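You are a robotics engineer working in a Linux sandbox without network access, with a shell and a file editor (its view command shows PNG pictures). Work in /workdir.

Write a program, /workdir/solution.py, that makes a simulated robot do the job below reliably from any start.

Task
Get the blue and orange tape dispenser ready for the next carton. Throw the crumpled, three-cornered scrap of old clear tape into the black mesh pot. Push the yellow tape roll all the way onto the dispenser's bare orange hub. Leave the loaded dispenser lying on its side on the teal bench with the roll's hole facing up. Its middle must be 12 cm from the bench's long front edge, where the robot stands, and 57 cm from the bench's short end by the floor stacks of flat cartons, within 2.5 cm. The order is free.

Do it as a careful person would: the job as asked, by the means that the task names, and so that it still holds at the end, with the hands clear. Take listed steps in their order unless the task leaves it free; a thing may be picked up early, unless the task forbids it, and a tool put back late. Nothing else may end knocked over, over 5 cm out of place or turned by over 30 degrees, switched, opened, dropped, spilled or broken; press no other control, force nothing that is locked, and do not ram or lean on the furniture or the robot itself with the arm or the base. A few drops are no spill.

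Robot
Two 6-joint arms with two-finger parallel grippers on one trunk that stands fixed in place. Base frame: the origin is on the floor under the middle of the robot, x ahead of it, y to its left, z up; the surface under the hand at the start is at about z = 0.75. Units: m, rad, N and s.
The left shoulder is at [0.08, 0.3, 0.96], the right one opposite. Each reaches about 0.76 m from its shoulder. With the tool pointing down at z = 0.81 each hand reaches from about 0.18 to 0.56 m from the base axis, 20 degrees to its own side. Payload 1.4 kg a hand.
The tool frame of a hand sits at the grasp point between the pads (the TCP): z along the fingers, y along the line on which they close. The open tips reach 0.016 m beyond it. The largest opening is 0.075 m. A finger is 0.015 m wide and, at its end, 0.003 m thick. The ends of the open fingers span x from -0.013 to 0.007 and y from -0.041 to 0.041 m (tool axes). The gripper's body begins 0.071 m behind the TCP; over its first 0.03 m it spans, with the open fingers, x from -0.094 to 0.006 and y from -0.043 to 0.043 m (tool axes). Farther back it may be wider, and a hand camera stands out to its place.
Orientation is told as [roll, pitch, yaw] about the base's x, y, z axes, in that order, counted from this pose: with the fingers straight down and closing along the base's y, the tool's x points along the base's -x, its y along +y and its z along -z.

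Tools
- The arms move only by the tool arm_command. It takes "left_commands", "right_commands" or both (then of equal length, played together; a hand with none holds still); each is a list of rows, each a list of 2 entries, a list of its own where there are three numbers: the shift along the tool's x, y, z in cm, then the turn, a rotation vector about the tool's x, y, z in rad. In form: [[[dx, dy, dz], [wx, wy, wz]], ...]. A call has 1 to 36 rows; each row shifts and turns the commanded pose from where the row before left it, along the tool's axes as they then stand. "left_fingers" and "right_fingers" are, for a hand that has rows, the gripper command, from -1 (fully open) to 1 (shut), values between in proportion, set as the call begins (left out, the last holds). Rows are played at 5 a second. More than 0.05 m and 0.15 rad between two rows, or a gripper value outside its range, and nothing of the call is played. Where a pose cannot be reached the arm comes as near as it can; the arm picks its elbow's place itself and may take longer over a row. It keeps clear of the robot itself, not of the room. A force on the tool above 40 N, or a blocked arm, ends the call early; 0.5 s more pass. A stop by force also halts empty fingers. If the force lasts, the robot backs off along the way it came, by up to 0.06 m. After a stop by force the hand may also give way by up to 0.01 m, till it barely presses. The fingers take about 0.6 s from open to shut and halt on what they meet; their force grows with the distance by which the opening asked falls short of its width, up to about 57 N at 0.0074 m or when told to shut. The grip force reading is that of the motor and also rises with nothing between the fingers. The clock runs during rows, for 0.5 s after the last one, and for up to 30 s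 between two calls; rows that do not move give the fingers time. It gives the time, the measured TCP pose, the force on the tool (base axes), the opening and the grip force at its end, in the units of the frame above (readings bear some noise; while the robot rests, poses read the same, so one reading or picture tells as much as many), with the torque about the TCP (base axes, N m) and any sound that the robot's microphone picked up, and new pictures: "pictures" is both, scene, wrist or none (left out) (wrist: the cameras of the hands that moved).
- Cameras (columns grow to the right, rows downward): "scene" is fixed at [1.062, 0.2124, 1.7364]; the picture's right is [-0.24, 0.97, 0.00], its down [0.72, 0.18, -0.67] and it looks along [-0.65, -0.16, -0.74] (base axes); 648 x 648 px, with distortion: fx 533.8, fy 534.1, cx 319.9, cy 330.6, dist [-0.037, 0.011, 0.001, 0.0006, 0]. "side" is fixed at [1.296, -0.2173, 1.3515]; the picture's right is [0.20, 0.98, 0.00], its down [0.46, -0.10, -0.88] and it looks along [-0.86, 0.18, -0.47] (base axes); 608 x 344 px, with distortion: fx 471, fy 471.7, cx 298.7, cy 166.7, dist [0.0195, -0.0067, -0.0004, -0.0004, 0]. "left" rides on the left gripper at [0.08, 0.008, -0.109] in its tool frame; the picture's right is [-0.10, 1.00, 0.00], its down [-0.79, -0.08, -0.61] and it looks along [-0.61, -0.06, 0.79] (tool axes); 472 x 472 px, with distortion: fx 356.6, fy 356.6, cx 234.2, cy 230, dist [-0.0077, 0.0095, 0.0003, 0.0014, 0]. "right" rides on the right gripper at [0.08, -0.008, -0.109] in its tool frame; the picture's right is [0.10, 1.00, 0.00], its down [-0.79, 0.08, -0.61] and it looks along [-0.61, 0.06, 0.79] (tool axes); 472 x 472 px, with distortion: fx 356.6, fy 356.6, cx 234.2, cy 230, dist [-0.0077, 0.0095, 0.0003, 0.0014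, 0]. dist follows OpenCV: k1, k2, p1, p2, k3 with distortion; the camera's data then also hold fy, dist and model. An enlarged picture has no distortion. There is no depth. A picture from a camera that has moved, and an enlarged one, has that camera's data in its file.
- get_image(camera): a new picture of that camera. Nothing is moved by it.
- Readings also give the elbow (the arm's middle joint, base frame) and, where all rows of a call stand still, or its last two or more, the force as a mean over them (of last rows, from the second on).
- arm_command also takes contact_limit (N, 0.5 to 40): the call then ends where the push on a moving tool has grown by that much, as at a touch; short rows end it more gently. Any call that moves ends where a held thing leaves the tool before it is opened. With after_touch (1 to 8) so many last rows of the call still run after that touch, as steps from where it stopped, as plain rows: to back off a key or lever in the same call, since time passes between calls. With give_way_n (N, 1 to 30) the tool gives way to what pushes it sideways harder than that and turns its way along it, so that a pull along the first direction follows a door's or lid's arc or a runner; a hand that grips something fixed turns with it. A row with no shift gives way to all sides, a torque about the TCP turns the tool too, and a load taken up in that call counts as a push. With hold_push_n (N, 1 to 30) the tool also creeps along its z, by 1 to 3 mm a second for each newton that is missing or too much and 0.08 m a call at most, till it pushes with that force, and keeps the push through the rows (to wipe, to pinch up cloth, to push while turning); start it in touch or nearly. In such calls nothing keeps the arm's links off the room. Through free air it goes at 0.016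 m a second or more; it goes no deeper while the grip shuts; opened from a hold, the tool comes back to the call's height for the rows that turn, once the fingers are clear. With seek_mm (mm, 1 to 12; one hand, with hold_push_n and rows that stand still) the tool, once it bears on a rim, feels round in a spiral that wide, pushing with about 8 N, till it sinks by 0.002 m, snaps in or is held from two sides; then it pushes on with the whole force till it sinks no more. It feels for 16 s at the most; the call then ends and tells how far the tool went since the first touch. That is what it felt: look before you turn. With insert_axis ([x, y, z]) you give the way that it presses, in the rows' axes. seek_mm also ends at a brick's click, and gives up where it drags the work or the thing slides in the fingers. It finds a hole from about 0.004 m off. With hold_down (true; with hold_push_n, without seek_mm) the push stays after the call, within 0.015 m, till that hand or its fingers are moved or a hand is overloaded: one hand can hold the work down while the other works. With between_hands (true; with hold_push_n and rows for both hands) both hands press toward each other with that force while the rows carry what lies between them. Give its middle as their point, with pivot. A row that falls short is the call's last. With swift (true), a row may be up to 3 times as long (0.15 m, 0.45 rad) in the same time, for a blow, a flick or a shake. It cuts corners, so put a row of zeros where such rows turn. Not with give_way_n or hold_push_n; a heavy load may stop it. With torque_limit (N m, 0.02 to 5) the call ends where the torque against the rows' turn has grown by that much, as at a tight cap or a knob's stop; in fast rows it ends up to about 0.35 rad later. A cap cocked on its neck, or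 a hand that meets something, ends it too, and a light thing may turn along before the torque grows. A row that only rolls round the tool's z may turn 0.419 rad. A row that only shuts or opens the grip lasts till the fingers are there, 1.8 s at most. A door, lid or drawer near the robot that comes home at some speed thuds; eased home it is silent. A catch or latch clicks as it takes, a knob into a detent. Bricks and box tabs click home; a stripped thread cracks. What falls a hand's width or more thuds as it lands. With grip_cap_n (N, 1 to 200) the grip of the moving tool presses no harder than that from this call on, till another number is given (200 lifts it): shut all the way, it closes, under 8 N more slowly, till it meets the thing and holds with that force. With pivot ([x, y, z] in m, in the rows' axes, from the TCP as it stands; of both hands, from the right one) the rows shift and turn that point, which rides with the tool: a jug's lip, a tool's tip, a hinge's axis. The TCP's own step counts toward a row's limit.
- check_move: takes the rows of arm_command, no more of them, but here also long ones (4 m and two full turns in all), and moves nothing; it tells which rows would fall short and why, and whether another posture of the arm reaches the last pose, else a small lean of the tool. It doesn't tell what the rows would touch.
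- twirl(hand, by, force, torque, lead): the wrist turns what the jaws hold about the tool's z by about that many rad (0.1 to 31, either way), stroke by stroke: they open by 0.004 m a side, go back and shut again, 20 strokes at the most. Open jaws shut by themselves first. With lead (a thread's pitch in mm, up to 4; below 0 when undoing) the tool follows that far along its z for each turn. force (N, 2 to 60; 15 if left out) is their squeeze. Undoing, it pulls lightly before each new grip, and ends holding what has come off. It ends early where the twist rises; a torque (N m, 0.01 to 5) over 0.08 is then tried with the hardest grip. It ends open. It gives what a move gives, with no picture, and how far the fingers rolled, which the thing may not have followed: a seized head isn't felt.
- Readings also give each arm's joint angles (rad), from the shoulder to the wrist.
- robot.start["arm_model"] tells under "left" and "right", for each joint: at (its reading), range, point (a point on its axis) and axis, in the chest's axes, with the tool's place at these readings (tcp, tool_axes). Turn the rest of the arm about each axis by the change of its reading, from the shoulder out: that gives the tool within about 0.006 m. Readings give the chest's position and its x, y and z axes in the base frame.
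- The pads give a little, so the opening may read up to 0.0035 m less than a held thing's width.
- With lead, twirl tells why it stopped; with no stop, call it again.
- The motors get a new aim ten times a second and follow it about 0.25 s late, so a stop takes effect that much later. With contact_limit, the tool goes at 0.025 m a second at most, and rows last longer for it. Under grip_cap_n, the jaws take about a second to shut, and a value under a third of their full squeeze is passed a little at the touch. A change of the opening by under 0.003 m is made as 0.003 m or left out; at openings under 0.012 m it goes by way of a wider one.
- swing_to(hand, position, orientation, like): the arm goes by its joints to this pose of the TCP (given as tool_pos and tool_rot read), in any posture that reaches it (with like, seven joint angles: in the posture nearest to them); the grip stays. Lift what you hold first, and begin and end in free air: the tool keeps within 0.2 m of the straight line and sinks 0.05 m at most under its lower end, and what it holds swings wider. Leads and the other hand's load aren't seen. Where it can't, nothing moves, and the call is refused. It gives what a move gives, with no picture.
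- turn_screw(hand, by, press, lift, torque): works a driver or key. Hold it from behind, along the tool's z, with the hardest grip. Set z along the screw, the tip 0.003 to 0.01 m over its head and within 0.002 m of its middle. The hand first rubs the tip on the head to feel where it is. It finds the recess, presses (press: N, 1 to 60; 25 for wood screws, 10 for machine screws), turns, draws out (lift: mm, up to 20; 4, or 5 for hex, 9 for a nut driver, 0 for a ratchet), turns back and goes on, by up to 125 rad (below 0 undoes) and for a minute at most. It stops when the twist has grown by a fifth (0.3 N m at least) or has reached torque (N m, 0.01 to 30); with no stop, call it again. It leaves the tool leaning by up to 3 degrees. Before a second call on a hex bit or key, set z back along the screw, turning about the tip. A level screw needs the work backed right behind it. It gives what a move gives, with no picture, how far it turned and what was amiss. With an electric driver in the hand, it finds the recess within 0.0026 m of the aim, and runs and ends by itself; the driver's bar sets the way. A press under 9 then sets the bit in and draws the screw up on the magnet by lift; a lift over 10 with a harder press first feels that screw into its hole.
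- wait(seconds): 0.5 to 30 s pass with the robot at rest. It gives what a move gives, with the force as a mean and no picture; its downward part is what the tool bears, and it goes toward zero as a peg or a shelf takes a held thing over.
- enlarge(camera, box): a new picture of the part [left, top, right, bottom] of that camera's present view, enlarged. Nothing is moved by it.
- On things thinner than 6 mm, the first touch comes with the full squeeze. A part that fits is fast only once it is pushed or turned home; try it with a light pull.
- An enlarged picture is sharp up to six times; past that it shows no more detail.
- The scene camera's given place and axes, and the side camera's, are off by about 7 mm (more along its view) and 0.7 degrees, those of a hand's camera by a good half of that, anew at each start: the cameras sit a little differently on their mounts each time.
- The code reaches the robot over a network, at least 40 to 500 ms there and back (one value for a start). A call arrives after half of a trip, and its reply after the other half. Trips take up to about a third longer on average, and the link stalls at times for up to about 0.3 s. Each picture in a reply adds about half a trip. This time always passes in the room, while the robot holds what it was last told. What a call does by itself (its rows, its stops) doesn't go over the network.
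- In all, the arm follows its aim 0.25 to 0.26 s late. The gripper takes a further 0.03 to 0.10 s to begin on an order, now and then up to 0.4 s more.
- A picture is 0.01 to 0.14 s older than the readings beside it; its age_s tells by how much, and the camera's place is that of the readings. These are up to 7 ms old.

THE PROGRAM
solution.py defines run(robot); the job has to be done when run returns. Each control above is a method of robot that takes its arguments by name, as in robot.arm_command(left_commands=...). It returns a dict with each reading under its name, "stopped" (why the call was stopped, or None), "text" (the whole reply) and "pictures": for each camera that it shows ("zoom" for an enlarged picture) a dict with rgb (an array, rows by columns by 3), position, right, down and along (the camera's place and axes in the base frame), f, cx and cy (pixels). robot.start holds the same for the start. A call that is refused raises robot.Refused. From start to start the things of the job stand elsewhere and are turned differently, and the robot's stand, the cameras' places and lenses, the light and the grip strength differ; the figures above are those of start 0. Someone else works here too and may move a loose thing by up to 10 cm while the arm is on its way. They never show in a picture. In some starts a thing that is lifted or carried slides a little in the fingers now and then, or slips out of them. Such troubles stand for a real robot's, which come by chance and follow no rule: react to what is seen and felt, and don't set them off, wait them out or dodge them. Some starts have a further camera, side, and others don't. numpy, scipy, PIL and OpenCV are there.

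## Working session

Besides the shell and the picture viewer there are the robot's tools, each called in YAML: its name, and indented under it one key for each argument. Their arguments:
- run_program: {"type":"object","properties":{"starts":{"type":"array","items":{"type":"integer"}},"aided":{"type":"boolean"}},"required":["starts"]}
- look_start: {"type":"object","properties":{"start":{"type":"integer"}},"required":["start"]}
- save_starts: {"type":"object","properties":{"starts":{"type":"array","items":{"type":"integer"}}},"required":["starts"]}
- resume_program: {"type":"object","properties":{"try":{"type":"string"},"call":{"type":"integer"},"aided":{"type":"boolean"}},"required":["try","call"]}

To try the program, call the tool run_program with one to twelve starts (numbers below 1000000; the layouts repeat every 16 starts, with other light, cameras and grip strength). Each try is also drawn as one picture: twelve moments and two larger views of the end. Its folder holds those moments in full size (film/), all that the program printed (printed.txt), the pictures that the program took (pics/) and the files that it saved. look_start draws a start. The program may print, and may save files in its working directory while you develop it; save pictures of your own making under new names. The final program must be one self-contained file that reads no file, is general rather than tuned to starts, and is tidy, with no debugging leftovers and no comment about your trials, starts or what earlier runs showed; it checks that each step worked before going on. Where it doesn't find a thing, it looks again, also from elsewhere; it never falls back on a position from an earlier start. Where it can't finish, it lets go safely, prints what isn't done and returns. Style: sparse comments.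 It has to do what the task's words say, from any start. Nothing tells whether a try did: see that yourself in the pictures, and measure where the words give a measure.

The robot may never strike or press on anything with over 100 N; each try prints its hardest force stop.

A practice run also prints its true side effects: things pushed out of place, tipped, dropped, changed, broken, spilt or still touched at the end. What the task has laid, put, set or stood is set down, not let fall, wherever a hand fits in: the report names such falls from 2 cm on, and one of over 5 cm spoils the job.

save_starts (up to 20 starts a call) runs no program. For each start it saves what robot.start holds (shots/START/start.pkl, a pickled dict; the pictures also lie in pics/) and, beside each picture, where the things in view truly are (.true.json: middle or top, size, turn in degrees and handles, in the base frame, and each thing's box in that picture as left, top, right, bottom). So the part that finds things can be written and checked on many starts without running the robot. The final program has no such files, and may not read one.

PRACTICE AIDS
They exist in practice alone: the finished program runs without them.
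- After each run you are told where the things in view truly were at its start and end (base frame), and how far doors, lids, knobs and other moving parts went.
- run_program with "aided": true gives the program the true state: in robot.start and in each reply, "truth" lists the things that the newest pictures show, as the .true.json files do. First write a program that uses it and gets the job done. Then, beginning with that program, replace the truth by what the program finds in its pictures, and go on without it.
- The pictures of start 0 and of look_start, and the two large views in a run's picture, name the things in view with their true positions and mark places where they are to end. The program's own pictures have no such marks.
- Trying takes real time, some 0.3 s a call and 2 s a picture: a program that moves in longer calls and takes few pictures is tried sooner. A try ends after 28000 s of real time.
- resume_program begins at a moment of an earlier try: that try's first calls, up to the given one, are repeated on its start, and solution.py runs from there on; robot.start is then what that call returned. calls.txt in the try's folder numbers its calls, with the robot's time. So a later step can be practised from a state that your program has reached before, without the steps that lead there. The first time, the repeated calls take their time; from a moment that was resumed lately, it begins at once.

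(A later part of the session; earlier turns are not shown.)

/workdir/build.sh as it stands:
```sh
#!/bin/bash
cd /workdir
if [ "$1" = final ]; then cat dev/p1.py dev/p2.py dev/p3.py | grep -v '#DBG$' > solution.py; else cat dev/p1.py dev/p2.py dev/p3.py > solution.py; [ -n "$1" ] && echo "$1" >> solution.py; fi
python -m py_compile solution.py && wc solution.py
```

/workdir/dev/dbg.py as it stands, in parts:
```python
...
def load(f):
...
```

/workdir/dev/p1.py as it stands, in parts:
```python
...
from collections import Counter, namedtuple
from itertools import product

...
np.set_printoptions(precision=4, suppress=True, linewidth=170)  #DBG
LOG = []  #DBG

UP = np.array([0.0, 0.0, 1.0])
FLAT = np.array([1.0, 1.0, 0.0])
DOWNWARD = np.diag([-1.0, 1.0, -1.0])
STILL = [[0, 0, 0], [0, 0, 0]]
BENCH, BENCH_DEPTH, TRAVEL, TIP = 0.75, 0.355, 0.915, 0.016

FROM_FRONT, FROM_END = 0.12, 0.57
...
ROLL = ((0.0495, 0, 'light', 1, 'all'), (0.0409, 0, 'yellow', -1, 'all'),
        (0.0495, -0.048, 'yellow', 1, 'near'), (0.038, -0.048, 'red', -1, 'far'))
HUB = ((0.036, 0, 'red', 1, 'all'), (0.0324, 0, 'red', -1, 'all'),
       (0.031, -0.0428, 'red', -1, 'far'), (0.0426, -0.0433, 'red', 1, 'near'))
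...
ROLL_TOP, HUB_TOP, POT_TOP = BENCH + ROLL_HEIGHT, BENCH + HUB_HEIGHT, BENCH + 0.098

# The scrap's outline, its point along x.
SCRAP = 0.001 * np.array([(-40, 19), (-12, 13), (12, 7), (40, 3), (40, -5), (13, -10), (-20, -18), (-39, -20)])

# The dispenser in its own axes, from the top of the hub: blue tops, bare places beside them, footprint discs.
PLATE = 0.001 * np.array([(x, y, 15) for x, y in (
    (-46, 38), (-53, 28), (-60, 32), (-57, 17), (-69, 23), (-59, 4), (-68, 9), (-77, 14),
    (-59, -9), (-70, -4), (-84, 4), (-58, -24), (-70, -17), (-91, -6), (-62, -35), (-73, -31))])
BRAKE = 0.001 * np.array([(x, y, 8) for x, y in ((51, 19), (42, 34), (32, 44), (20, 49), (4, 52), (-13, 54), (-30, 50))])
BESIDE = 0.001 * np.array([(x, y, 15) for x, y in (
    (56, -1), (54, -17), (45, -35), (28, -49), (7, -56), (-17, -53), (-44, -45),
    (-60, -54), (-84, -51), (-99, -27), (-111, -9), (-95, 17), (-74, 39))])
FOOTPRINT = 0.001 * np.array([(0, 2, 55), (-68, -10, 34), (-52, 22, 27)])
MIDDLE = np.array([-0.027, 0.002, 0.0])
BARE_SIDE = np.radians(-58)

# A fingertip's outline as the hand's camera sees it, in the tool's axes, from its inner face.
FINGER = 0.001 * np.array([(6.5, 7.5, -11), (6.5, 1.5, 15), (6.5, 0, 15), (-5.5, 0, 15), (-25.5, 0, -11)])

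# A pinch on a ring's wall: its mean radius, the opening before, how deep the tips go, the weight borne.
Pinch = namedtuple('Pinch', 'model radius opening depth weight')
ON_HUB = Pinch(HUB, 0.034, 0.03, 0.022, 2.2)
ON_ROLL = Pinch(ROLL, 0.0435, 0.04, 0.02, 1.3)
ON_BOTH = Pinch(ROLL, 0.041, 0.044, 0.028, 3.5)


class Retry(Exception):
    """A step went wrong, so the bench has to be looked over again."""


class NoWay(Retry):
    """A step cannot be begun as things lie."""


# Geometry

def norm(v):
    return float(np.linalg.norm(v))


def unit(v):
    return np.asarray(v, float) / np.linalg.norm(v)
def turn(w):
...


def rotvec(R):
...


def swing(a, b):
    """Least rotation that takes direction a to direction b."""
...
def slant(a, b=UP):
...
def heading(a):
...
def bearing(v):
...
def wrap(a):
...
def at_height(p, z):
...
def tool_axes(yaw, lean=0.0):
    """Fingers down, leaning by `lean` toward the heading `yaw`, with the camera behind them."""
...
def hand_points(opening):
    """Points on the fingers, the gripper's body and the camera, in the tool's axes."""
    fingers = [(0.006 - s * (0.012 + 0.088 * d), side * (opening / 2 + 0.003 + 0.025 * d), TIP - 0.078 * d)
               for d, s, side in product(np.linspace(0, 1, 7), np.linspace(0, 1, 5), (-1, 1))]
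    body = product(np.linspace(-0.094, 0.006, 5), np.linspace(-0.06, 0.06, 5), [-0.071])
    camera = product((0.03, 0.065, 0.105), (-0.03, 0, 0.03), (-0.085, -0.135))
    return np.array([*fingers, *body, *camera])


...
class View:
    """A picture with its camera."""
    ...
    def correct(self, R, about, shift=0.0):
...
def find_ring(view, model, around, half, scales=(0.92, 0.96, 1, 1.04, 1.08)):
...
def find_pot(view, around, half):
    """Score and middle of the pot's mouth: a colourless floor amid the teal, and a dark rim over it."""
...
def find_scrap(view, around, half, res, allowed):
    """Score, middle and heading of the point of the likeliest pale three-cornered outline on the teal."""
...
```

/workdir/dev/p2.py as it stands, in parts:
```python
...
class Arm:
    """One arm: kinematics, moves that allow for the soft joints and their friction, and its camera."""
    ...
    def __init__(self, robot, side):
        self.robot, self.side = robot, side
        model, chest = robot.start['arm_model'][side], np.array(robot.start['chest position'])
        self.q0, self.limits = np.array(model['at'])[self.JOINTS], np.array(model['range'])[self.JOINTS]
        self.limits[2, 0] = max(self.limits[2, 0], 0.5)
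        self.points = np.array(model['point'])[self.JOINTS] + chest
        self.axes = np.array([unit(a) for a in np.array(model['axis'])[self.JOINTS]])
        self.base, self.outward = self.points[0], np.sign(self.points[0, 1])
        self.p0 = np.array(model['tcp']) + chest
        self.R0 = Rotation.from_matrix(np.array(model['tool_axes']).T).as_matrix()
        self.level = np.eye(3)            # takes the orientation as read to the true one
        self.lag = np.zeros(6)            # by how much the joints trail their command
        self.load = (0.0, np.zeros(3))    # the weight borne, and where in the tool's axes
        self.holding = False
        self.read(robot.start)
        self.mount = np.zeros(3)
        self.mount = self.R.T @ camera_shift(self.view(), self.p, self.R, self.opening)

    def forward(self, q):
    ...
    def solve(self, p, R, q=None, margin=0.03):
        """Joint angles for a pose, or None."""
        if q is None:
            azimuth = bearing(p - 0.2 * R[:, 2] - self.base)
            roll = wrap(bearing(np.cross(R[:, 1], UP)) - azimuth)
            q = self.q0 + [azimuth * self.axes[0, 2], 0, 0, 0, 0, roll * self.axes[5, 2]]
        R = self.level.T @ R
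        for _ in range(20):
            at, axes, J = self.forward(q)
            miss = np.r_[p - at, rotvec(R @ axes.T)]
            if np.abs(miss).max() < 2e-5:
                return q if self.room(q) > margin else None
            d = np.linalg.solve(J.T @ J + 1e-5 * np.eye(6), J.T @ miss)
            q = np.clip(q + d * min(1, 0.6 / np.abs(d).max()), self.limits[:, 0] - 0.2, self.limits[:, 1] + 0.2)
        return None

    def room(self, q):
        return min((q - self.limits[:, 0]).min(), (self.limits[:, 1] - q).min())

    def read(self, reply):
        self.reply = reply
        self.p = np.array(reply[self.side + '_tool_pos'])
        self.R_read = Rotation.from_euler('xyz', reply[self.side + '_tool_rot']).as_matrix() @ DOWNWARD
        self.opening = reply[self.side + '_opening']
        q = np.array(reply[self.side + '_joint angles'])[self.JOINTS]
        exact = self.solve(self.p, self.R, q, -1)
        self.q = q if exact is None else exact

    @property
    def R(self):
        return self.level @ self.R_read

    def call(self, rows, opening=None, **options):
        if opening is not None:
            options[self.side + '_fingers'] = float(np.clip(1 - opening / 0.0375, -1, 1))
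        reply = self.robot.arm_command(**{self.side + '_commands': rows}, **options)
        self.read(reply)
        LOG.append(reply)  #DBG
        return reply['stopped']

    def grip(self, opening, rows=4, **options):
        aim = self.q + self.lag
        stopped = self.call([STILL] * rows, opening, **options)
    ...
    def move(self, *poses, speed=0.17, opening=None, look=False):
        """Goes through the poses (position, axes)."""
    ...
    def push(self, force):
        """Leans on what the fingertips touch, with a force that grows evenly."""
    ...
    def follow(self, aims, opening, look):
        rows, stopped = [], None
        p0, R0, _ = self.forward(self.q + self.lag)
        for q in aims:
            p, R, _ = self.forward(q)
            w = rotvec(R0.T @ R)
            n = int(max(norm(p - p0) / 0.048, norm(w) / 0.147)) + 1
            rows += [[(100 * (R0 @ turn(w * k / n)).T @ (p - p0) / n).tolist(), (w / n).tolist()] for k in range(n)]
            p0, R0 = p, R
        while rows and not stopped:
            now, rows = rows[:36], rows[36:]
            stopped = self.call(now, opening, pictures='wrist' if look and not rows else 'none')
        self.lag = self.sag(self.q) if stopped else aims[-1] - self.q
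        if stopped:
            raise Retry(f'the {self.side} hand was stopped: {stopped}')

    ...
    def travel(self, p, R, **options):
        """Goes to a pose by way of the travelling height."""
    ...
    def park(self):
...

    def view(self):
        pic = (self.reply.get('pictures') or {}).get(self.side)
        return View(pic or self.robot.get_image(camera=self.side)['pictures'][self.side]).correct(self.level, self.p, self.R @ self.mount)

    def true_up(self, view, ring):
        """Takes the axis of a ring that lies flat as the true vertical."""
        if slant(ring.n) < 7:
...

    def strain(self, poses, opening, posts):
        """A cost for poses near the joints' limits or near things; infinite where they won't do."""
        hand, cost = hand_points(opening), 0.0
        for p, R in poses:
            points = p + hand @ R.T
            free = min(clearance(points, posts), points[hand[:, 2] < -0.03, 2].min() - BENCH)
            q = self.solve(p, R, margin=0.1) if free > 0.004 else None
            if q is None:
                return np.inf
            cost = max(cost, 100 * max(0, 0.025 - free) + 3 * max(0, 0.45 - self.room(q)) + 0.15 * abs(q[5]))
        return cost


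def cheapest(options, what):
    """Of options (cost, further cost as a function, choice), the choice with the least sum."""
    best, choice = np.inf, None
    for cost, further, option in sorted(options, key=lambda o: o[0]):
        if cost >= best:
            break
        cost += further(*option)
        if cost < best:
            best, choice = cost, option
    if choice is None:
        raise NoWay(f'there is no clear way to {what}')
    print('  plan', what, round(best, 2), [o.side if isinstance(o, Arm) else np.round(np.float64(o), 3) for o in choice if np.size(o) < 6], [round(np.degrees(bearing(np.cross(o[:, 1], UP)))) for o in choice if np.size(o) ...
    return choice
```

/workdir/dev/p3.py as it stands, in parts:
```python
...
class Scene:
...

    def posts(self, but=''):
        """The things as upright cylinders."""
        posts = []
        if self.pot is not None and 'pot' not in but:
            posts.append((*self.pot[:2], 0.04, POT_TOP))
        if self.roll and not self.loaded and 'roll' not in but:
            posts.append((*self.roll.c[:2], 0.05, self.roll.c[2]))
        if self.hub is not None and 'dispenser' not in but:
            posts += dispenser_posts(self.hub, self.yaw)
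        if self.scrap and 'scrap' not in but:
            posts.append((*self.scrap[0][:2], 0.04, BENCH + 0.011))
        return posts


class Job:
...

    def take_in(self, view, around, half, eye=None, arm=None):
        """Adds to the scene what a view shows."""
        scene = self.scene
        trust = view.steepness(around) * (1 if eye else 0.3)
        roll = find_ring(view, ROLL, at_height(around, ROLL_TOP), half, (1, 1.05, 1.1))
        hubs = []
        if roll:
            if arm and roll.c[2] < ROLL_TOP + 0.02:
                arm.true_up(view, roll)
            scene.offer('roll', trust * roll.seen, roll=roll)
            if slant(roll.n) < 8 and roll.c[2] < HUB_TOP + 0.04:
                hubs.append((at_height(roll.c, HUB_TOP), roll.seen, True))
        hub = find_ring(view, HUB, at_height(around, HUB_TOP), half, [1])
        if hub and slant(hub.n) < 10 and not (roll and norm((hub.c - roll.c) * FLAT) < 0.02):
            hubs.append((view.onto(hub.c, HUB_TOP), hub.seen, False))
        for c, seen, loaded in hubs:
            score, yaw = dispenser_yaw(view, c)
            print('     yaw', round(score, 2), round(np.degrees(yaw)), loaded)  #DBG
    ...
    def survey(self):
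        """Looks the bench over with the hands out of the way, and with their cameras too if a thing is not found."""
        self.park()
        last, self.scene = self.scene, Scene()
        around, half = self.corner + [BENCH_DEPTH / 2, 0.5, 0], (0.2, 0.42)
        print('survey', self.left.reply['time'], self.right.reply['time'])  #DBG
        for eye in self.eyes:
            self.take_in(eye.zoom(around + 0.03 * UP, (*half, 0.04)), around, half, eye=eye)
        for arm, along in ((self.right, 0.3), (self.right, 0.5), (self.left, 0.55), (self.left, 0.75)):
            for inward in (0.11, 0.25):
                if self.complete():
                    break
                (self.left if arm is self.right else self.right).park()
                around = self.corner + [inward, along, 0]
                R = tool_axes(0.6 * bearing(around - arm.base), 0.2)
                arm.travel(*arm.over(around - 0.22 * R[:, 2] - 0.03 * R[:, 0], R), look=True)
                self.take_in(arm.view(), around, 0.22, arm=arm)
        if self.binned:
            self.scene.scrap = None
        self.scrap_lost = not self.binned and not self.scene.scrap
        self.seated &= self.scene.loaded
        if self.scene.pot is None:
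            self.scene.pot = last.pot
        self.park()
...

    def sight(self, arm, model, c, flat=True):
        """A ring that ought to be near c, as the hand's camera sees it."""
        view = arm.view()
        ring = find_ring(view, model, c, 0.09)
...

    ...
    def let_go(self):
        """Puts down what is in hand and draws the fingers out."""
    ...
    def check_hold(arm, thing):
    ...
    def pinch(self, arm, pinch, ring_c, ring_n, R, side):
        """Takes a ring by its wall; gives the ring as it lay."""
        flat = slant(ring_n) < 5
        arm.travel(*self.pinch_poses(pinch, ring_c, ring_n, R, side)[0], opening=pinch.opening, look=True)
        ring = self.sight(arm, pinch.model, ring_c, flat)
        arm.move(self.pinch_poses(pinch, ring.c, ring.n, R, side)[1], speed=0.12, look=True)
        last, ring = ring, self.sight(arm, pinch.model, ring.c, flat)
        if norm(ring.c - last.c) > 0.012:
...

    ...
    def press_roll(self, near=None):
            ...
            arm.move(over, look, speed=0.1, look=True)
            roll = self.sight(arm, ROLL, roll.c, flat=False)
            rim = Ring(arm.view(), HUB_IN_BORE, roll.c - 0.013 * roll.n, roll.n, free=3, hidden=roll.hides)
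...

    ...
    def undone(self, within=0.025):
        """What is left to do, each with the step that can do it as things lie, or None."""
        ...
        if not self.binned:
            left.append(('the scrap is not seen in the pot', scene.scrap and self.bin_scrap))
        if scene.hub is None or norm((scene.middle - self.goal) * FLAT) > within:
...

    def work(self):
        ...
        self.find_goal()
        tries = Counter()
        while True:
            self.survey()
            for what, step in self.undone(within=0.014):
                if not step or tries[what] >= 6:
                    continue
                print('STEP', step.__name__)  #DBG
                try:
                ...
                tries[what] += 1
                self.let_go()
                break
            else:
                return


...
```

```bash
cd /workdir && cat > t7.py <<'E'
import pickle
for f in 'p1 p2 p3 dbg'.split(): exec(open(f'dev/{f}.py').read())
class Rb: pass
for s in (100,101,102,107):
    out,st=pickle.load(open(f'runs/013_start{s}/cal.pkl','rb'))
    r=Rb(); r.start=dict(st); r.start['pictures']=pickle.load(open('shots/0/start.pkl','rb'))['pictures']
    for side in ('left','right'):
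        A=Arm(r,side); D=[o for o in out if o['side']==side and o['seen']>.6]
        if not D: continue
        def res(dq):
            e=[]
            for o in D:
                p0,R0,_=A.forward(o['q']); p,R,_=A.forward(o['q']+dq)
                c=p+R@R0.T@(o['c']-p0); n=R@R0.T@o['n']
                e.append(np.r_[(c-o['true'])*1000,np.degrees(n[:2])*3])
            return np.array(e)
        x=optimize.least_squares(lambda dq:np.r_[res(dq).ravel(),dq/.03],np.zeros(6)).x
        print(s,side,'dq deg',np.degrees(x).round(1))
        for o,a,b in zip(D,res(0*x),res(x)):
            fix=swing(o['n'],UP); tcp=o['true']-fix@(o['c']-o['p'])-o['p']
            print('   ',o['p'].round(2),o['aside'],o['lean'],'tilt',(a[3:]/3).round(1),'tcp err',(1000*tcp).round(0),'| after',b[:3].round(0),(b[3:]/3).round(1))
E
python t7.py | cut -c1-150
```

```text
100 left dq deg [ 0.7 -1.7  1.6 -1.7  0.3 -6.6]
    [0.47 0.22 0.94] 1 0 tilt [1.8 0.7] tcp err [-6.  1.  2.] | after [1. 0. 3.] [-0.   0.4]
    [0.43 0.21 0.94] 0 0.35 tilt [2.4 2.4] tcp err [-1. -1.  3.] | after [ 1. -1.  0.] [0.1 0.1]
    [0.39 0.18 0.93] 0.5 0.6 tilt [0.7 3.2] tcp err [-3. -5.  4.] | after [ 3.  1. -0.] [-0.1 -0. ]
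    [0.41 0.24 0.93] -0.5 0.6 tilt [4.4 2.9] tcp err [-2. -3.  4.] | after [ 0. -0. -1.] [ 0.2 -0.2]
    [0.37 0.22 0.92] 0 0.8 tilt [2.7 4.1] tcp err [-4. -3.  5.] | after [ 2. -0. -2.] [-0.1 -0.4]
    [0.42 0.06 0.94] 0 0.35 tilt [3.3 1.5] tcp err [-0. -2.  4.] | after [-1. -1.  1.] [0.5 0.1]
    [0.38 0.05 0.93] 0.5 0.6 tilt [1.7 3.1] tcp err [-3. -5.  4.] | after [1. 1. 1.] [-0.   0.2]
    [0.41 0.1  0.93] -0.5 0.6 tilt [5.1 1.4] tcp err [-2. -3.  5.] | after [-1. -0. -1.] [ 0.2 -0.1]
    [0.37 0.1  0.92] 0 0.8 tilt [4.  3.2] tcp err [-3. -3.  6.] | after [-0. -1. -1.] [-0.2 -0.1]
100 right dq deg [-1.8  3.2 -3.6  6.1 -0.2 -4. ]
    [0.4  0.13 0.92] 0 0.8 tilt [-1.9 -6.6] tcp err [ 11. -20. -19.] | after [-1.  3.  1.] [-0.3 -0.6]
    [0.43 0.03 0.94] 0 0.35 tilt [-3.9 -4.7] tcp err [ -1. -16.  -7.] | after [ 2. -5. -4.] [-0.3 -0.3]
    [ 0.42 -0.01  0.93] 0.5 0.6 tilt [-3. -4.] tcp err [  4. -14. -11.] | after [-2. -2. -1.] [-0.1 -0.4]
    [0.39 0.04 0.93] -0.5 0.6 tilt [-3.8 -6.4] tcp err [  7. -19. -11.] | after [-3.  0. -1.] [-0.2 -0.2]
    [ 0.38 -0.01  0.92] 0 0.8 tilt [-2.7 -5.9] tcp err [  5. -14. -17.] | after [1. 0. 3.] [-0.1 -0.2]
101 left dq deg [ 0.7 -1.6  1.3 -1.2  1.4 -0.7]
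    [0.43 0.19 0.94] 0 0 tilt [2.3 1. ] tcp err [-1.  0.  2.] | after [-0. -0.  2.] [0.5 0.1]
    [0.42 0.22 0.94] 1 0 tilt [1.7 1.5] tcp err [-1. -1.  1.] | after [-0.  1.  2.] [0.1 0.3]
    [0.41 0.17 0.94] -1 0 tilt [2.2 0.5] tcp err [ 1. -0.  3.] | after [-0.  0.  2.] [ 0.3 -0.2]
    [0.38 0.21 0.95] 0 0.35 tilt [1.9 1.1] tcp err [-2. -1.  3.] | after [ 1.  2. -1.] [ 0.1 -0. ]
    [0.34 0.19 0.94] 0.5 0.6 tilt [1.9 0.7] tcp err [-3. -1.  5.] | after [ 2.  1. -2.] [ 0.1 -0. ]
    [0.36 0.24 0.93] -0.5 0.6 tilt [2.  1.3] tcp err [-2.  1.  3.] | after [-0. -0. -2.] [ 0.2 -0.1]
    [0.32 0.22 0.92] 0 0.8 tilt [1.8 0.8] tcp err [-2.  2.  4.] | after [ 1. -1. -4.] [ 0.  -0.2]
    [0.47 0.08 0.94] 0 0.35 tilt [2.3 0.8] tcp err [-2.  0.  5.] | after [ 1. -2.  1.] [0.3 0.2]
    [0.43 0.07 0.93] 0.5 0.6 tilt [2.  0.7] tcp err [-4. -1.  5.] | after [2. 0. 1.] [0.1 0.2]
    [0.46 0.12 0.93] -0.5 0.6 tilt [2.2 0.8] tcp err [-3.  0.  4.] | after [ 1. -1.  0.] [ 0.1 -0.1]
    [0.42 0.11 0.91] 0 0.8 tilt [1.7 0.6] tcp err [-3.  2.  6.] | after [ 1. -2. -1.] [-0.2 -0. ]
101 right dq deg [-0.8  2.2 -2.4  4.4  1.4 -2.9]
    [0.39 0.14 0.93] 0.5 0.6 tilt [-0.4 -4.7] tcp err [  6. -15. -11.] | after [-3.  2. -1.] [-0.1 -0.6]
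    [0.35 0.17 0.93] -0.5 0.6 tilt [-0.3 -6.1] tcp err [  8. -16. -10.] | after [-3.  1. -0.] [-0.1 -0.5]
    [0.35 0.13 0.92] 0 0.8 tilt [-0.2 -5.7] tcp err [  6. -14. -16.] | after [1. 3. 4.] [-0.3 -0.6]
    [0.47 0.01 0.93] 0.5 0.6 tilt [-1.6 -3.9] tcp err [ 1. -9. -8.] | after [-1. -5. -3.] [-0.2 -0. ]
    [0.43 0.05 0.93] -0.5 0.6 tilt [-1.7 -5.6] tcp err [  3. -12.  -7.] | after [-1. -3. -2.] [ 0.  -0.2]
    [0.43 0.01 0.91] 0 0.8 tilt [-1.5 -5.1] tcp err [  2. -10. -13.] | after [ 2. -2.  1.] [-0.2 -0.2]
102 left dq deg [-1.  -0.3  0.6  0.6 -0.6  2.8]
    [0.43 0.11 0.94] 0 0.35 tilt [-1.3 -0.9] tcp err [-2.  6. -1.] | after [-1.  0. -0.] [0.3 0. ]
    [0.39 0.1  0.93] 0.5 0.6 tilt [-0.9 -1.4] tcp err [-1.  8. -3.] | after [-1.  1.  0.] [ 0.2 -0. ]
    [0.42 0.15 0.93] -0.5 0.6 tilt [-2.5 -1.2] tcp err [-1.  5. -1.] | after [-0.  2. -1.] [-0.1 -0.2]
    [0.37 0.14 0.92] 0 0.8 tilt [-2.2 -1.9] tcp err [-0.  8. -4.] | after [-1.  1.  1.] [-0.2 -0.2]
    [ 0.42 -0.02  0.94] 0 0.35 tilt [-1.3 -0.2] tcp err [ 1.  9. -1.] | after [-1. -1. -1.] [0.4 0.3]
    [ 0.38 -0.02  0.93] 0.5 0.6 tilt [-1.2 -1. ] tcp err [ 0. 10. -4.] | after [ 1. -1.  1.] [0.2 0.2]
    [0.42 0.03 0.93] -0.5 0.6 tilt [-2.7 -0.3] tcp err [ 0.  8. -1.] | after [ 1. -0. -1.] [-0.2  0.1]
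    [0.37 0.03 0.92] 0 0.8 tilt [-2.7 -1.1] tcp err [ 1. 11. -4.] | after [ 1. -2.  1.] [-0.4  0.1]
102 right dq deg [-0.4 -0.3  0.2  0.5 -0.8 -0.6]
    [0.43 0.04 0.93] 0.5 0.6 tilt [-0.4  0.1] tcp err [-0. -5. -1.] | after [-2.  2.  1.] [ 0.  -0.1]
    [0.39 0.08 0.93] -0.5 0.6 tilt [-0.7 -0.2] tcp err [-2. -4. -2.] | after [1. 1. 2.] [0. 0.]
    [0.39 0.04 0.92] 0 0.8 tilt [-0.4 -0.3] tcp err [-4. -2. -3.] | after [2. 0. 2.] [ 0.  -0.1]
    [ 0.42 -0.04  0.94] 0 0.35 tilt [-0.4  0.4] tcp err [-2. -1.  2.] | after [-0. -1. -2.] [0.3 0.2]
    [ 0.41 -0.08  0.93] 0.5 0.6 tilt [-0.3  0.4] tcp err [-2. -2.  1.] | after [-0. -0. -1.] [0.1 0.1]
    [ 0.38 -0.04  0.93] -0.5 0.6 tilt [-0.6 -0. ] tcp err [-2. -2. -0.] | after [-1. -0. -1.] [0.2 0.1]
    [ 0.37 -0.08  0.92] 0 0.8 tilt [-0.3 -0.1] tcp err [-3. -1.  0.] | after [ 1. -0. -2.] [0.2 0.1]
107 left dq deg [-1.2  0.   0.1  1.2 -1.3  1.4]
    [0.48 0.16 0.94] 0 0.35 tilt [-1.7 -1.2] tcp err [-2.  6.  0.] | after [-2.  1. -2.] [ 0.1 -0.1]
    [0.44 0.14 0.93] 0.5 0.6 tilt [-1.4 -1.3] tcp err [-3.  7. -3.] | after [-0.  2. -0.] [ 0.2 -0.2]
    [0.46 0.19 0.93] -0.5 0.6 tilt [-2.3 -1.5] tcp err [-2.  4. -1.] | after [-1.  3. -1.] [-0.1 -0.1]
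    [0.42 0.18 0.92] 0 0.8 tilt [-2.1 -1.6] tcp err [-2.  6. -4.] | after [-0.  1.  0.] [-0.2 -0.3]
    [0.47 0.02 0.94] 0 0.35 tilt [-1.8 -0.2] tcp err [ 0. 10. -1.] | after [-1. -2. -0.] [0.3 0.3]
    [0.43 0.01 0.93] 0.5 0.6 tilt [-1.5 -0.4] tcp err [-1. 10. -5.] | after [ 0. -1.  1.] [0.3 0.3]
    [0.46 0.05 0.93] -0.5 0.6 tilt [-2.5 -0.4] tcp err [-1.  8. -1.] | after [ 1. -1. -0.] [-0.   0.3]
    [0.42 0.05 0.92] 0 0.8 tilt [-2.6 -0.5] tcp err [-1. 10. -4.] | after [ 1. -3.  1.] [-0.4  0.3]
107 right dq deg [-0.4  0.5 -0.1  1.5  0.8  1.1]
    [0.44 0.09 0.92] 0 0.8 tilt [-1.7 -1.5] tcp err [  3. -11.  -9.] | after [-1.  3.  3.] [-0.2 -0.4]
    [ 0.47 -0.01  0.94] 0 0.35 tilt [-1.1 -1.4] tcp err [-2. -6. -2.] | after [-0. -2. -3.] [ 0.2 -0. ]
    [ 0.46 -0.05  0.93] 0.5 0.6 tilt [-2.1 -1. ] tcp err [-1. -7. -5.] | after [ 0. -1. -0.] [-0.3  0.2]
    [ 0.43 -0.    0.93] -0.5 0.6 tilt [-0.6 -1.3] tcp err [ 0. -9. -4.] | after [-2.  0. -1.] [ 0.3 -0.2]
    [ 0.42 -0.05  0.92] 0 0.8 tilt [-1.6 -0.8] tcp err [-1. -7. -7.] | after [ 1. -1.  1.] [0.1 0. ]
```

```bash
cd /workdir && cp -r dev dev_v1 && python - <<'E'
s=open('dev/p2.py').read()
def rep(a,b,n=1):
    global s
    assert s.count(a)>=1,a
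    s=s.replace(a,b) if n==0 else s.replace(a,b,n)
rep("        self.level = np.eye(3)            # takes the orientation as read to the true one\n","        self.offset = np.zeros(6)         # of the joints from their readings\n")
rep("        self.holding = False\n        self.read(robot.start)\n        self.mount = np.zeros(3)\n","        self.mount = np.zeros(3)          # of the camera from its given place\n        self.holding = False\n        self.read(robot.start)\n")
rep("        R = self.level.T @ R\n","")
rep("""        return min((q - self.limits[:, 0]).min(), (self.limits[:, 1] - q).min())
""","""        return min((q - self.offset - self.limits[:, 0]).min(), (self.limits[:, 1] - q + self.offset).min())
""")
a=s.index("    def read(self, reply):"); b=s.index("    def call(")
s=s[:a]+'''    def read(self, reply):
        self.reply, self.opening = reply, reply[self.side + '_opening']
        self.p_read = np.array(reply[self.side + '_tool_pos'])
        self.R_read = Rotation.from_euler('xyz', reply[self.side + '_tool_rot']).as_matrix() @ DOWNWARD
        rounded = np.array(reply[self.side + '_joint angles'])[self.JOINTS]
        exact = self.solve(self.p_read, self.R_read, rounded, -1)
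        self.q = (rounded if exact is None else exact) + self.offset
        self.p, self.R, _ = self.forward(self.q)

    def calibrate(self, sightings):
        """Fits the offsets to sightings of level rings: (joint readings, middle and axis in the tool's axes, true middle)."""
        def misses(offset):
            parts = [offset / 0.035]
            for q, c, n, place in sightings:
                p, R, _ = self.forward(q + offset)
                parts += [(p + R @ c - place) / 0.004, (R @ n)[:2] / 0.008]
            return np.concatenate(parts)

        self.offset = optimize.least_squares(misses, np.zeros(6), loss='soft_l1', f_scale=2).x
        self.read(self.reply)
        print('  calibrated', self.side, len(sightings), np.degrees(self.offset).round(1), 'mount', (1000 * self.mount).round(1), 'worst', np.abs(misses(self.offset)[6:]).max(initial=0).round(1))  #DBG

'''+s[b:]
rep("p0, R0, _ = self.forward(self.q + self.lag)","p0, R0, _ = self.forward(self.q + self.lag - self.offset)")
rep("            p, R, _ = self.forward(q)\n            w = rotvec(R0.T @ R)\n            n = int(max","            p, R, _ = self.forward(q - self.offset)\n            w = rotvec(R0.T @ R)\n            n = int(max")
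rep("        self.level = np.eye(3)\n","")
a=s.index("    def view(self):"); b=s.index("    def strain(")
s=s[:a]+'''    def view(self):
        pic = (self.reply.get('pictures') or {}).get(self.side)
        view = View(pic or self.robot.get_image(camera=self.side)['pictures'][self.side])
        return view.correct(self.R @ self.R_read.T, self.p_read, self.p - self.p_read + self.R @ self.mount)

'''+s[b:]
open('dev/p2.py','w').write(s)

s=open('dev/p1.py').read()
rep("body = product(np.linspace(-0.094, 0.006, 5), np.linspace(-0.06, 0.06, 5), [-0.071])","body = product(np.linspace(-0.094, 0.006, 5), np.linspace(-0.045, 0.045, 5), [-0.071])")
open('dev/p1.py','w').write(s)

s=open('dev/p3.py').read()
rep("""            if arm and roll.c[2] < ROLL_TOP + 0.02:
                arm.true_up(view, roll)
""","")
rep("def take_in(self, view, around, half, eye=None, arm=None):","def take_in(self, view, around, half, eye=None):")
rep("self.take_in(arm.view(), around, 0.22, arm=arm)","self.take_in(arm.view(), around, 0.22)")
a=s.index("    def sight(self"); b=s.index("    def posts(self, but=''):\n        pole")
s=s[:a]+'''    def calibrate(self):
        """Has each hand look at the roll and the hub from several sides, to learn how its joints misread."""
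        for _ in range(3):
            marks = self.scene.marks()
            sightings = {arm: self.tour(arm, marks) for arm in self.arms}
            self.survey()
            now = self.scene.marks()
            if all(model in now and norm(now[model] - place) < 0.006 for model, place in marks.items()):
                break
        for arm in self.arms:
            arm.calibrate(sightings[arm])

    @staticmethod
    def tour(arm, marks):
        sightings = []
        for (model, place), (aside, lean) in product(marks.items(), ((0.6, 0.7), (0, 0.1), (-0.6, 0.5))):
            for more, far in product((0, 0.15, 0.3), (0.26, 0.32)):
                R = tool_axes(bearing(place - arm.base) + aside, lean + more)
                p = place - far * tool_axes(bearing(place - arm.base) + aside, lean + more + 0.2)[:, 2] - R @ CAMERA
                if p[2] > TRAVEL - 0.01 and arm.solve(p, R, margin=0.1) is not None:
                    arm.travel(p, R, look=True)
                    ring = find_ring(arm.view(), model, place, 0.12, np.arange(0.88, 1.13, 0.04))
                    if ring and ring.seen > 0.6:
                        sightings.append((arm.q - arm.offset, (ring.c - arm.p) @ arm.R, ring.n @ arm.R, place))
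                    break
        arm.park()
        return sightings

    @staticmethod
    def sight(arm, model, c):
        """A ring that ought to be near c, as the hand's camera sees it."""
        ring = find_ring(arm.view(), model, c, 0.09)
        if not ring or norm(ring.c - c) > 0.022:
            raise Retry('a thing is no longer where it was seen')
        print('     sighted off', (1000 * (ring.c - c)).round(1))  #DBG
        return ring

'''+s[b:]
rep('''    def posts(self, but=''):
        """The things as''','''    def marks(self):
        """The rings that lie level, each with the middle of its top."""
        marks = {}
        if self.roll and not self.roll_astray:
            marks[ROLL] = self.roll.c if self.loaded else at_height(self.roll.c, ROLL_TOP)
        if self.hub is not None and not self.loaded and not self.roll_astray:
            marks[HUB] = self.hub
        return marks

    def posts(self, but=''):
        """The things as''')
rep("        flat = slant(ring_n) < 5\n","")
rep("self.sight(arm, pinch.model, ring_c, flat)","self.sight(arm, pinch.model, ring_c)")
rep("self.sight(arm, pinch.model, ring.c, flat)","self.sight(arm, pinch.model, ring.c)")
rep("self.sight(arm, ROLL, roll.c, flat=False)","self.sight(arm, ROLL, roll.c)")
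a=s.index("    # The scrap\n"); b=s.index("    # The dispenser\n")
s=s[:a]+'''    # The scrap

    @staticmethod
    def scrap_poses(c, a, R):
        """The poses for two looks and for the grip, which is toward the point, where the scrap's flanks are steep."""
        p = at_height(c + 0.012 * heading(a), BENCH + 0.012 * abs(R[2, 1]) + 0.006 * abs(R[2, 0])) - TIP * R[:, 2]
        return [(p - back * R[:, 2], R) for back in (0.11, 0.028, 0)]

    @staticmethod
    def pot_poses(pot, side, yaw, lean, pour, offset):
        """The poses for a look at the pot, for tipping the scrap over it, and for letting go."""
        look, R = tool_axes(yaw, lean), tool_axes(yaw, pour)
        p = pot - (R @ offset) * FLAT
        return [(pot - look @ [0.02, 0.04 * side, 0.095], look), (p + 0.08 * UP, R), (p + 0.024 * UP, R)]

    def way_to_pot(self, arm, pot, lean, wide_first):
        """How to hold the scrap on end over the pot, after a grip with that lean."""
        posts, straight = self.posts('pot scrap') + [(*pot[:2], 0.04, POT_TOP)], bearing(pot - arm.base)
        offset = [0, 0, TIP] + tool_axes(0, lean).T @ [-0.02 if wide_first else 0.004, 0, 0.005]
        return cheapest([
            (abs(aside) + tip + 3 * less, lambda *way: arm.strain(self.pot_poses(pot, *way), 0.034, posts),
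             (arm.outward, straight + aside, tip, min(lean + 1, 1.2) - less, offset))
            for aside, tip, less in product((0, 0.4, -0.4, 0.8, -0.8, 1.2, -1.2), (0, 0.25, 0.5, 0.7), (0, 0.2))], 'the pot')

    def way_to_scrap(self):
        (c, a), posts = self.scene.scrap, self.posts('scrap')

        @cache
        def can_pour(arm, lean, wide_first):
            try:
                return bool(self.way_to_pot(arm, self.scene.pot, lean, wide_first))
            except NoWay:
                return False

        def further(arm, R, lean, wide_first):
            cost = arm.strain(self.scrap_poses(c, a, R), SCRAP_OPENING, posts)
            return cost if cost < np.inf and can_pour(arm, lean, wide_first) else np.inf

        # A lean that lifts the fingers' edge on the scrap's wide side spoils the grip.
        return cheapest([
            (2 * (arm is self.left) + (2 if (lean > 0) == wide_first else 6) * abs(lean) + 2 * abs(skew) + 30 * cant ** 2, further,
             (arm, tool_axes(a + skew + np.pi * (not wide_first), lean) @ turn([cant, 0, 0]), lean, wide_first))
            for arm, wide_first, lean, skew, cant
            in product(self.arms, (False, True), (0, 0.1, -0.1, 0.2, -0.2, 0.4, -0.4, 0.6), (0, 0.2, -0.2, 0.4, -0.4),
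                       (0, 0.1, -0.1, 0.2, -0.2))], 'the scrap')

    def sight_scrap(self, arm, c, a):
        score, seen, turned = find_scrap(arm.view(), c, 0.1, 0.001, lambda P: np.linalg.norm(P - c, axis=-1) < 0.03)
        print('     scrap', round(score, 2), (1000 * (seen - c)).round(1), round(np.degrees(wrap(turned - a))))  #DBG
        if score < 0.6:
            self.false_scraps.append(c)
        if score < 0.6 or norm(seen - c) > 0.022 or abs(wrap(turned - a)) > 0.4:
            raise Retry('the scrap does not lie as it was seen')
        return seen, turned

    def bin_scrap(self):
        (c, a), pot = self.scene.scrap, self.scene.pot
        arm, R, lean, wide_first = self.way_to_scrap()
        way = self.way_to_pot(arm, pot, lean, wide_first)
        arm.travel(*self.scrap_poses(c, a, R)[0], opening=SCRAP_OPENING, look=True)
        c, turned = self.sight_scrap(arm, c, a)
        R, a = turn(wrap(turned - a) * UP) @ R, turned
        arm.move(self.scrap_poses(c, a, R)[1], speed=0.1, look=True)
        c, _ = self.sight_scrap(arm, c, a)
        p, _ = self.scrap_poses(c, a, R)[2]
        arm.move((p + 0.012 * UP, R), (p - 0.003 * UP, R), speed=0.035)
        if arm.p[2] > p[2] + 0.009:
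            raise Retry('the fingers met something')
        arm.push(-10 * UP)
        arm.grip(0, rows=8, grip_cap_n=15)
        self.check_hold(arm, 'scrap')
        self.rest = lambda: arm.travel(p + 0.004 * UP, R, speed=0.1)
        arm.move((p - 0.04 * R[:, 2], R), speed=0.06)

        arm.travel(*self.pot_poses(pot, *way)[0], look=True)
        self.check_hold(arm, 'scrap')
        score, seen = find_pot(arm.view(), pot, 0.17)
        print('     pot', round(score, 2), (1000 * (seen - pot)).round(1))  #DBG
        if score < 0.3:
            raise Retry('the pot is not where it was seen')
        if norm(seen - pot) > 0.02:
            way = self.way_to_pot(arm, seen, lean, wide_first)
        _, tipped, release = self.pot_poses(seen, *way)
        arm.move(tipped)
        self.check_hold(arm, 'scrap')
        arm.move(release, speed=0.07, look=True)
        arm.grip(arm.opening + 0.018, rows=5)
        arm.move(tipped, speed=0.1)

'''+s[b:]
rep("scene.scrap and self.bin_scrap))","scene.scrap and scene.pot is not None and self.bin_scrap))")
rep("""        tries = Counter()
        while True:
            self.survey()
            for what""","""        self.survey()
        self.calibrate()
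        tries = Counter()
        while True:
            for what""")
rep("""                self.let_go()
                break
""","""                self.let_go()
                self.survey()
                break
""")
rep("self.undone(within=0.014)","self.undone(within=0.014 if self.scene.loaded else 0.01)")
open('dev/p3.py','w').write(s)
s=open('dev/p1.py').read()
rep("from itertools import product","from functools import cache\nfrom itertools import product")
rep("STILL = [[0, 0, 0], [0, 0, 0]]\n","STILL = [[0, 0, 0], [0, 0, 0]]\nCAMERA = np.array([0.08, 0.0, -0.109])\n")
rep("(-20, -18), (-39, -20)])\n","(-20, -18), (-39, -20)])\nSCRAP_OPENING = 0.042\n")
open('dev/p1.py','w').write(s)
E
./build.sh; cat t4.py
```

```text
 1267  8262 62885 solution.py
import time
for f in 'p1 p2 p3 dbg'.split(): exec(open(f'dev/{f}.py').read())
class Stop(Exception): pass
class Rb:
    def arm_command(self,**k): raise Stop()
for i in range(16):
    r=Rb(); r.start=pickle.load(open(f'shots/{i}/start.pkl','rb')); T=true_start(i); M=np.array(T['teal bench mat']['top'])
    j=Job(r); j.corner=M+[-.18,-.624,0]; j.goal=M+[-.06,-.062,0]; s=j.scene
    class G: pass
    s.roll=G(); s.roll.c=at_height(T['new tape roll']['centre'],ROLL_TOP); s.roll.n=UP; s.hub=at_height(T['tape hub']['centre'],HUB_TOP); s.yaw=np.radians(118); s.pot=at_height(T['pen pot']['centre'],POT_TOP)
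    s.scrap=(np.array(T['crumpled tape scrap']['centre']),np.radians(T['crumpled tape scrap']['yaw']-90))
    print('==',i)
    for step in (j.bin_scrap,j.place_dispenser,j.load_roll,j.press_roll):
        t=time.time()
        try: step()
        except Stop: pass
        except Retry as e: print('!!',e)
        if time.time()-t>1: print('   time',round(time.time()-t,1))
        if step==j.bin_scrap: s.scrap=None
        if step==j.place_dispenser: s.hub=at_height(j.goal-turn(s.yaw*UP)@MIDDLE,HUB_TOP)
```

```bash
cd /workdir && sed -i "s/print('  plan', what/what == 'the pot' or print('  plan', what/; s/np.round(np.float64(o), 3) for o in choice/np.round(np.float64(o), 3).tolist() for o in choice/" dev/p2.py && python t4.py | grep -v "move\|grip" | cut -c1-170
```

```text
== 0
  plan the scrap 0.08 ['right', 0.0, 0.0] [0] [(0, np.float64(0.0))]
  plan the dispenser's place 1.07 ['left', 1.0, 0.0] [-30] [(17, np.float64(0.0))]
  plan the roll 0.43 ['left', 1.0] [-16, -16] [(9, np.float64(0.0)), (9, np.float64(0.0))]
  plan the roll on its hub 0.24 ['left', [0.5, 0.866, 0.0]] [60] [(0, np.float64(0.0))]
== 1
  plan the scrap 0.26 ['right', 0.0, 1.0] [106] [(0, np.float64(0.0))]
  plan the dispenser's place 1.21 ['left', 1.0, 0.0] [-16] [(17, np.float64(0.0))]
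  plan the roll 0.43 ['left', 1.0] [-16, -16] [(9, np.float64(0.0)), (9, np.float64(0.0))]
  plan the roll on its hub 0.24 ['left', [0.5, 0.866, 0.0]] [60] [(0, np.float64(0.0))]
== 2
  plan the scrap 0.13 ['right', 0.0, 0.0] [100] [(0, np.float64(0.0))]
  plan the dispenser's place 0.82 ['left', 1.0, 0.0] [-1] [(17, np.float64(0.0))]
  plan the roll 0.43 ['left', 1.0] [-16, -16] [(9, np.float64(0.0)), (9, np.float64(0.0))]
  plan the roll on its hub 0.25 ['left', [0.5, 0.866, 0.0]] [60] [(0, np.float64(0.0))]
== 3
  plan the scrap 0.44 ['right', 0.2, 1.0] [54] [(11, np.float64(0.0))]
  plan the dispenser's place 1.54 ['left', 1.0, 0.0] [-16] [(17, np.float64(0.0))]
   time 1.1
  plan the roll 0.41 ['left', 1.0] [-16, -16] [(9, np.float64(0.0)), (9, np.float64(0.0))]
  plan the roll on its hub 0.36 ['left', [0.5, 0.866, 0.0]] [60] [(0, np.float64(0.0))]
== 4
  plan the scrap 0.21 ['right', 0.0, 0.0] [105] [(0, np.float64(0.0))]
  plan the dispenser's place 0.49 ['left', 1.0, 0.0] [-30] [(9, np.float64(0.0))]
  plan the roll 0.41 ['left', 1.0] [-16, -16] [(9, np.float64(0.0)), (9, np.float64(0.0))]
  plan the roll on its hub 0.21 ['left', [0.5, 0.866, 0.0]] [-120] [(0, np.float64(0.0))]
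== 5
  plan the scrap 0.84 ['right', 0.0, 0.0] [46] [(0, np.float64(0.0))]
  plan the dispenser's place 1.06 ['left', 1.0, 0.0] [-30] [(17, np.float64(0.0))]
  plan the roll 0.08 ['left', 1.0] [-16, -16] [(0, np.float64(0.0)), (0, np.float64(0.0))]
  plan the roll on its hub 0.2 ['left', [0.5, 0.866, 0.0]] [-120] [(0, np.float64(0.0))]
== 6
  plan the scrap 0.37 ['right', 0.0, 0.0] [41] [(6, np.float64(-0.1))]
  plan the dispenser's place 1.21 ['left', 1.0, 0.0] [-30] [(9, np.float64(0.0))]
  plan the roll 0.44 ['left', 1.0] [-16, -16] [(9, np.float64(0.0)), (9, np.float64(0.0))]
  plan the roll on its hub 0.54 ['left', [0.5, 0.866, 0.0]] [60] [(0, np.float64(0.0))]
== 7
  plan the scrap 0.16 ['right', 0.0, 1.0] [37] [(0, np.float64(0.0))]
  plan the dispenser's place 1.25 ['left', 1.0, 0.0] [-44] [(17, np.float64(0.0))]
  plan the roll 0.44 ['left', 1.0] [-16, -16] [(9, np.float64(0.0)), (9, np.float64(0.0))]
  plan the roll on its hub 0.54 ['left', [0.5, 0.866, 0.0]] [60] [(0, np.float64(0.0))]
== 8
  plan the scrap 0.1 ['right', 0.0, 1.0] [56] [(0, np.float64(0.0))]
  plan the dispenser's place 0.68 ['left', 1.0, 0.0] [-1] [(17, np.float64(0.0))]
  plan the roll 0.41 ['left', 1.0] [-16, -16] [(9, np.float64(0.0)), (9, np.float64(0.0))]
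  plan the roll on its hub 0.21 ['left', [0.5, 0.866, 0.0]] [-120] [(0, np.float64(0.0))]
== 9
  plan the scrap 0.8 ['right', 0.0, 0.0] [104] [(6, np.float64(-0.1))]
  plan the dispenser's place 0.99 ['left', 1.0, 0.0] [-30] [(17, np.float64(0.0))]
  plan the roll 0.41 ['left', 1.0] [-16, -16] [(9, np.float64(0.0)), (9, np.float64(0.0))]
  plan the roll on its hub 0.21 ['left', [0.5, 0.866, 0.0]] [-120] [(0, np.float64(0.0))]
== 10
  plan the scrap 0.32 ['right', 0.1, 1.0] [-13] [(6, np.float64(0.0))]
  plan the dispenser's place 1.09 ['left', 1.0, 0.0] [-1] [(26, np.float64(0.0))]
  plan the roll 0.43 ['left', 1.0] [-16, -16] [(9, np.float64(0.0)), (9, np.float64(0.0))]
  plan the roll on its hub 0.25 ['left', [0.5, 0.866, 0.0]] [60] [(0, np.float64(0.0))]
== 11
  plan the scrap 1.98 ['right', 0.1, 1.0] [0] [(8, np.float64(-0.1))]
   time 1.0
  plan the dispenser's place 0.67 ['left', 1.0, 0.0] [-16] [(17, np.float64(0.0))]
  plan the roll 0.48 ['left', 1.0] [-16, -16] [(9, np.float64(0.0)), (9, np.float64(0.0))]
  plan the roll on its hub 0.55 ['left', [0.5, 0.866, 0.0]] [60] [(0, np.float64(0.0))]
== 12
  plan the scrap 0.78 ['right', -0.2, 0.0] [120] [(11, np.float64(0.0))]
  plan the dispenser's place 0.92 ['left', 1.0, 0.0] [-44] [(17, np.float64(0.0))]
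  plan the roll 0.14 ['left', 1.0] [-16, -16] [(0, np.float64(0.0)), (0, np.float64(0.0))]
  plan the roll on its hub 0.18 ['left', [0.5, 0.866, 0.0]] [-120] [(0, np.float64(0.0))]
== 13
  plan the scrap 0.2 ['right', 0.0, 1.0] [131] [(0, np.float64(0.0))]
  plan the dispenser's place 1.06 ['left', 1.0, 0.0] [-59] [(17, np.float64(0.0))]
  plan the roll 0.29 ['left', 1.0] [-16, -16] [(0, np.float64(0.0)), (0, np.float64(0.0))]
  plan the roll on its hub 0.46 ['left', [0.5, 0.866, 0.0]] [-120] [(0, np.float64(0.0))]
== 14
  plan the scrap 0.07 ['right', 0.0, 1.0] [52] [(0, np.float64(0.0))]
  plan the dispenser's place 1.07 ['left', 1.0, 0.0] [-16] [(17, np.float64(0.0))]
  plan the roll 0.41 ['left', 1.0] [-16, -16] [(9, np.float64(0.0)), (9, np.float64(0.0))]
  plan the roll on its hub 0.21 ['left', [0.5, 0.866, 0.0]] [-120] [(0, np.float64(0.0))]
== 15
  plan the scrap 0.7 ['right', 0.1, 1.0] [-5] [(6, np.float64(0.0))]
  plan the dispenser's place 0.7 ['left', 1.0, 0.0] [-44] [(9, np.float64(0.0))]
  plan the roll 0.08 ['left', 1.0] [-16, -16] [(0, np.float64(0.0)), (0, np.float64(0.0))]
  plan the roll on its hub 0.2 ['left', [0.5, 0.866, 0.0]] [-120] [(0, np.float64(0.0))]
```

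```bash
cd /workdir && python - <<'E'
s=open('dev/p1.py').read()
s=s.replace("LOG = []  #DBG\n","""LOG = []  #DBG
import builtins, sys  #DBG
def print(*a):  #DBG
    if __name__ == '__main__' and sys.argv[0] != '' and 'robot_link' not in ' '.join(f.filename for f in traceback.extract_stack()): return builtins.print(*a)  #DBG
    with open('dbg.txt', 'a') as f: builtins.print(*a, file=f)  #DBG
    if not str(a[0]).startswith((' ', 'survey')): builtins.print(*[str(x)[:130] for x in a])  #DBG
""",1)
open('dev/p1.py','w').write(s)
E
./build.sh; python t4.py | head -3; ls runs/013_start100
```

```text
 1272  8314 63296 solution.py
== 0
  plan the scrap 0.08 ['right', 0.0, 0.0] [0] [(0, np.float64(0.0))]
  plan the dispenser's place 1.07 ['left', 1.0, 0.0] [-30] [(17, np.float64(0.0))]
cal.pkl
calls.txt
film
film.png
pics
printed.txt
solution.py
```

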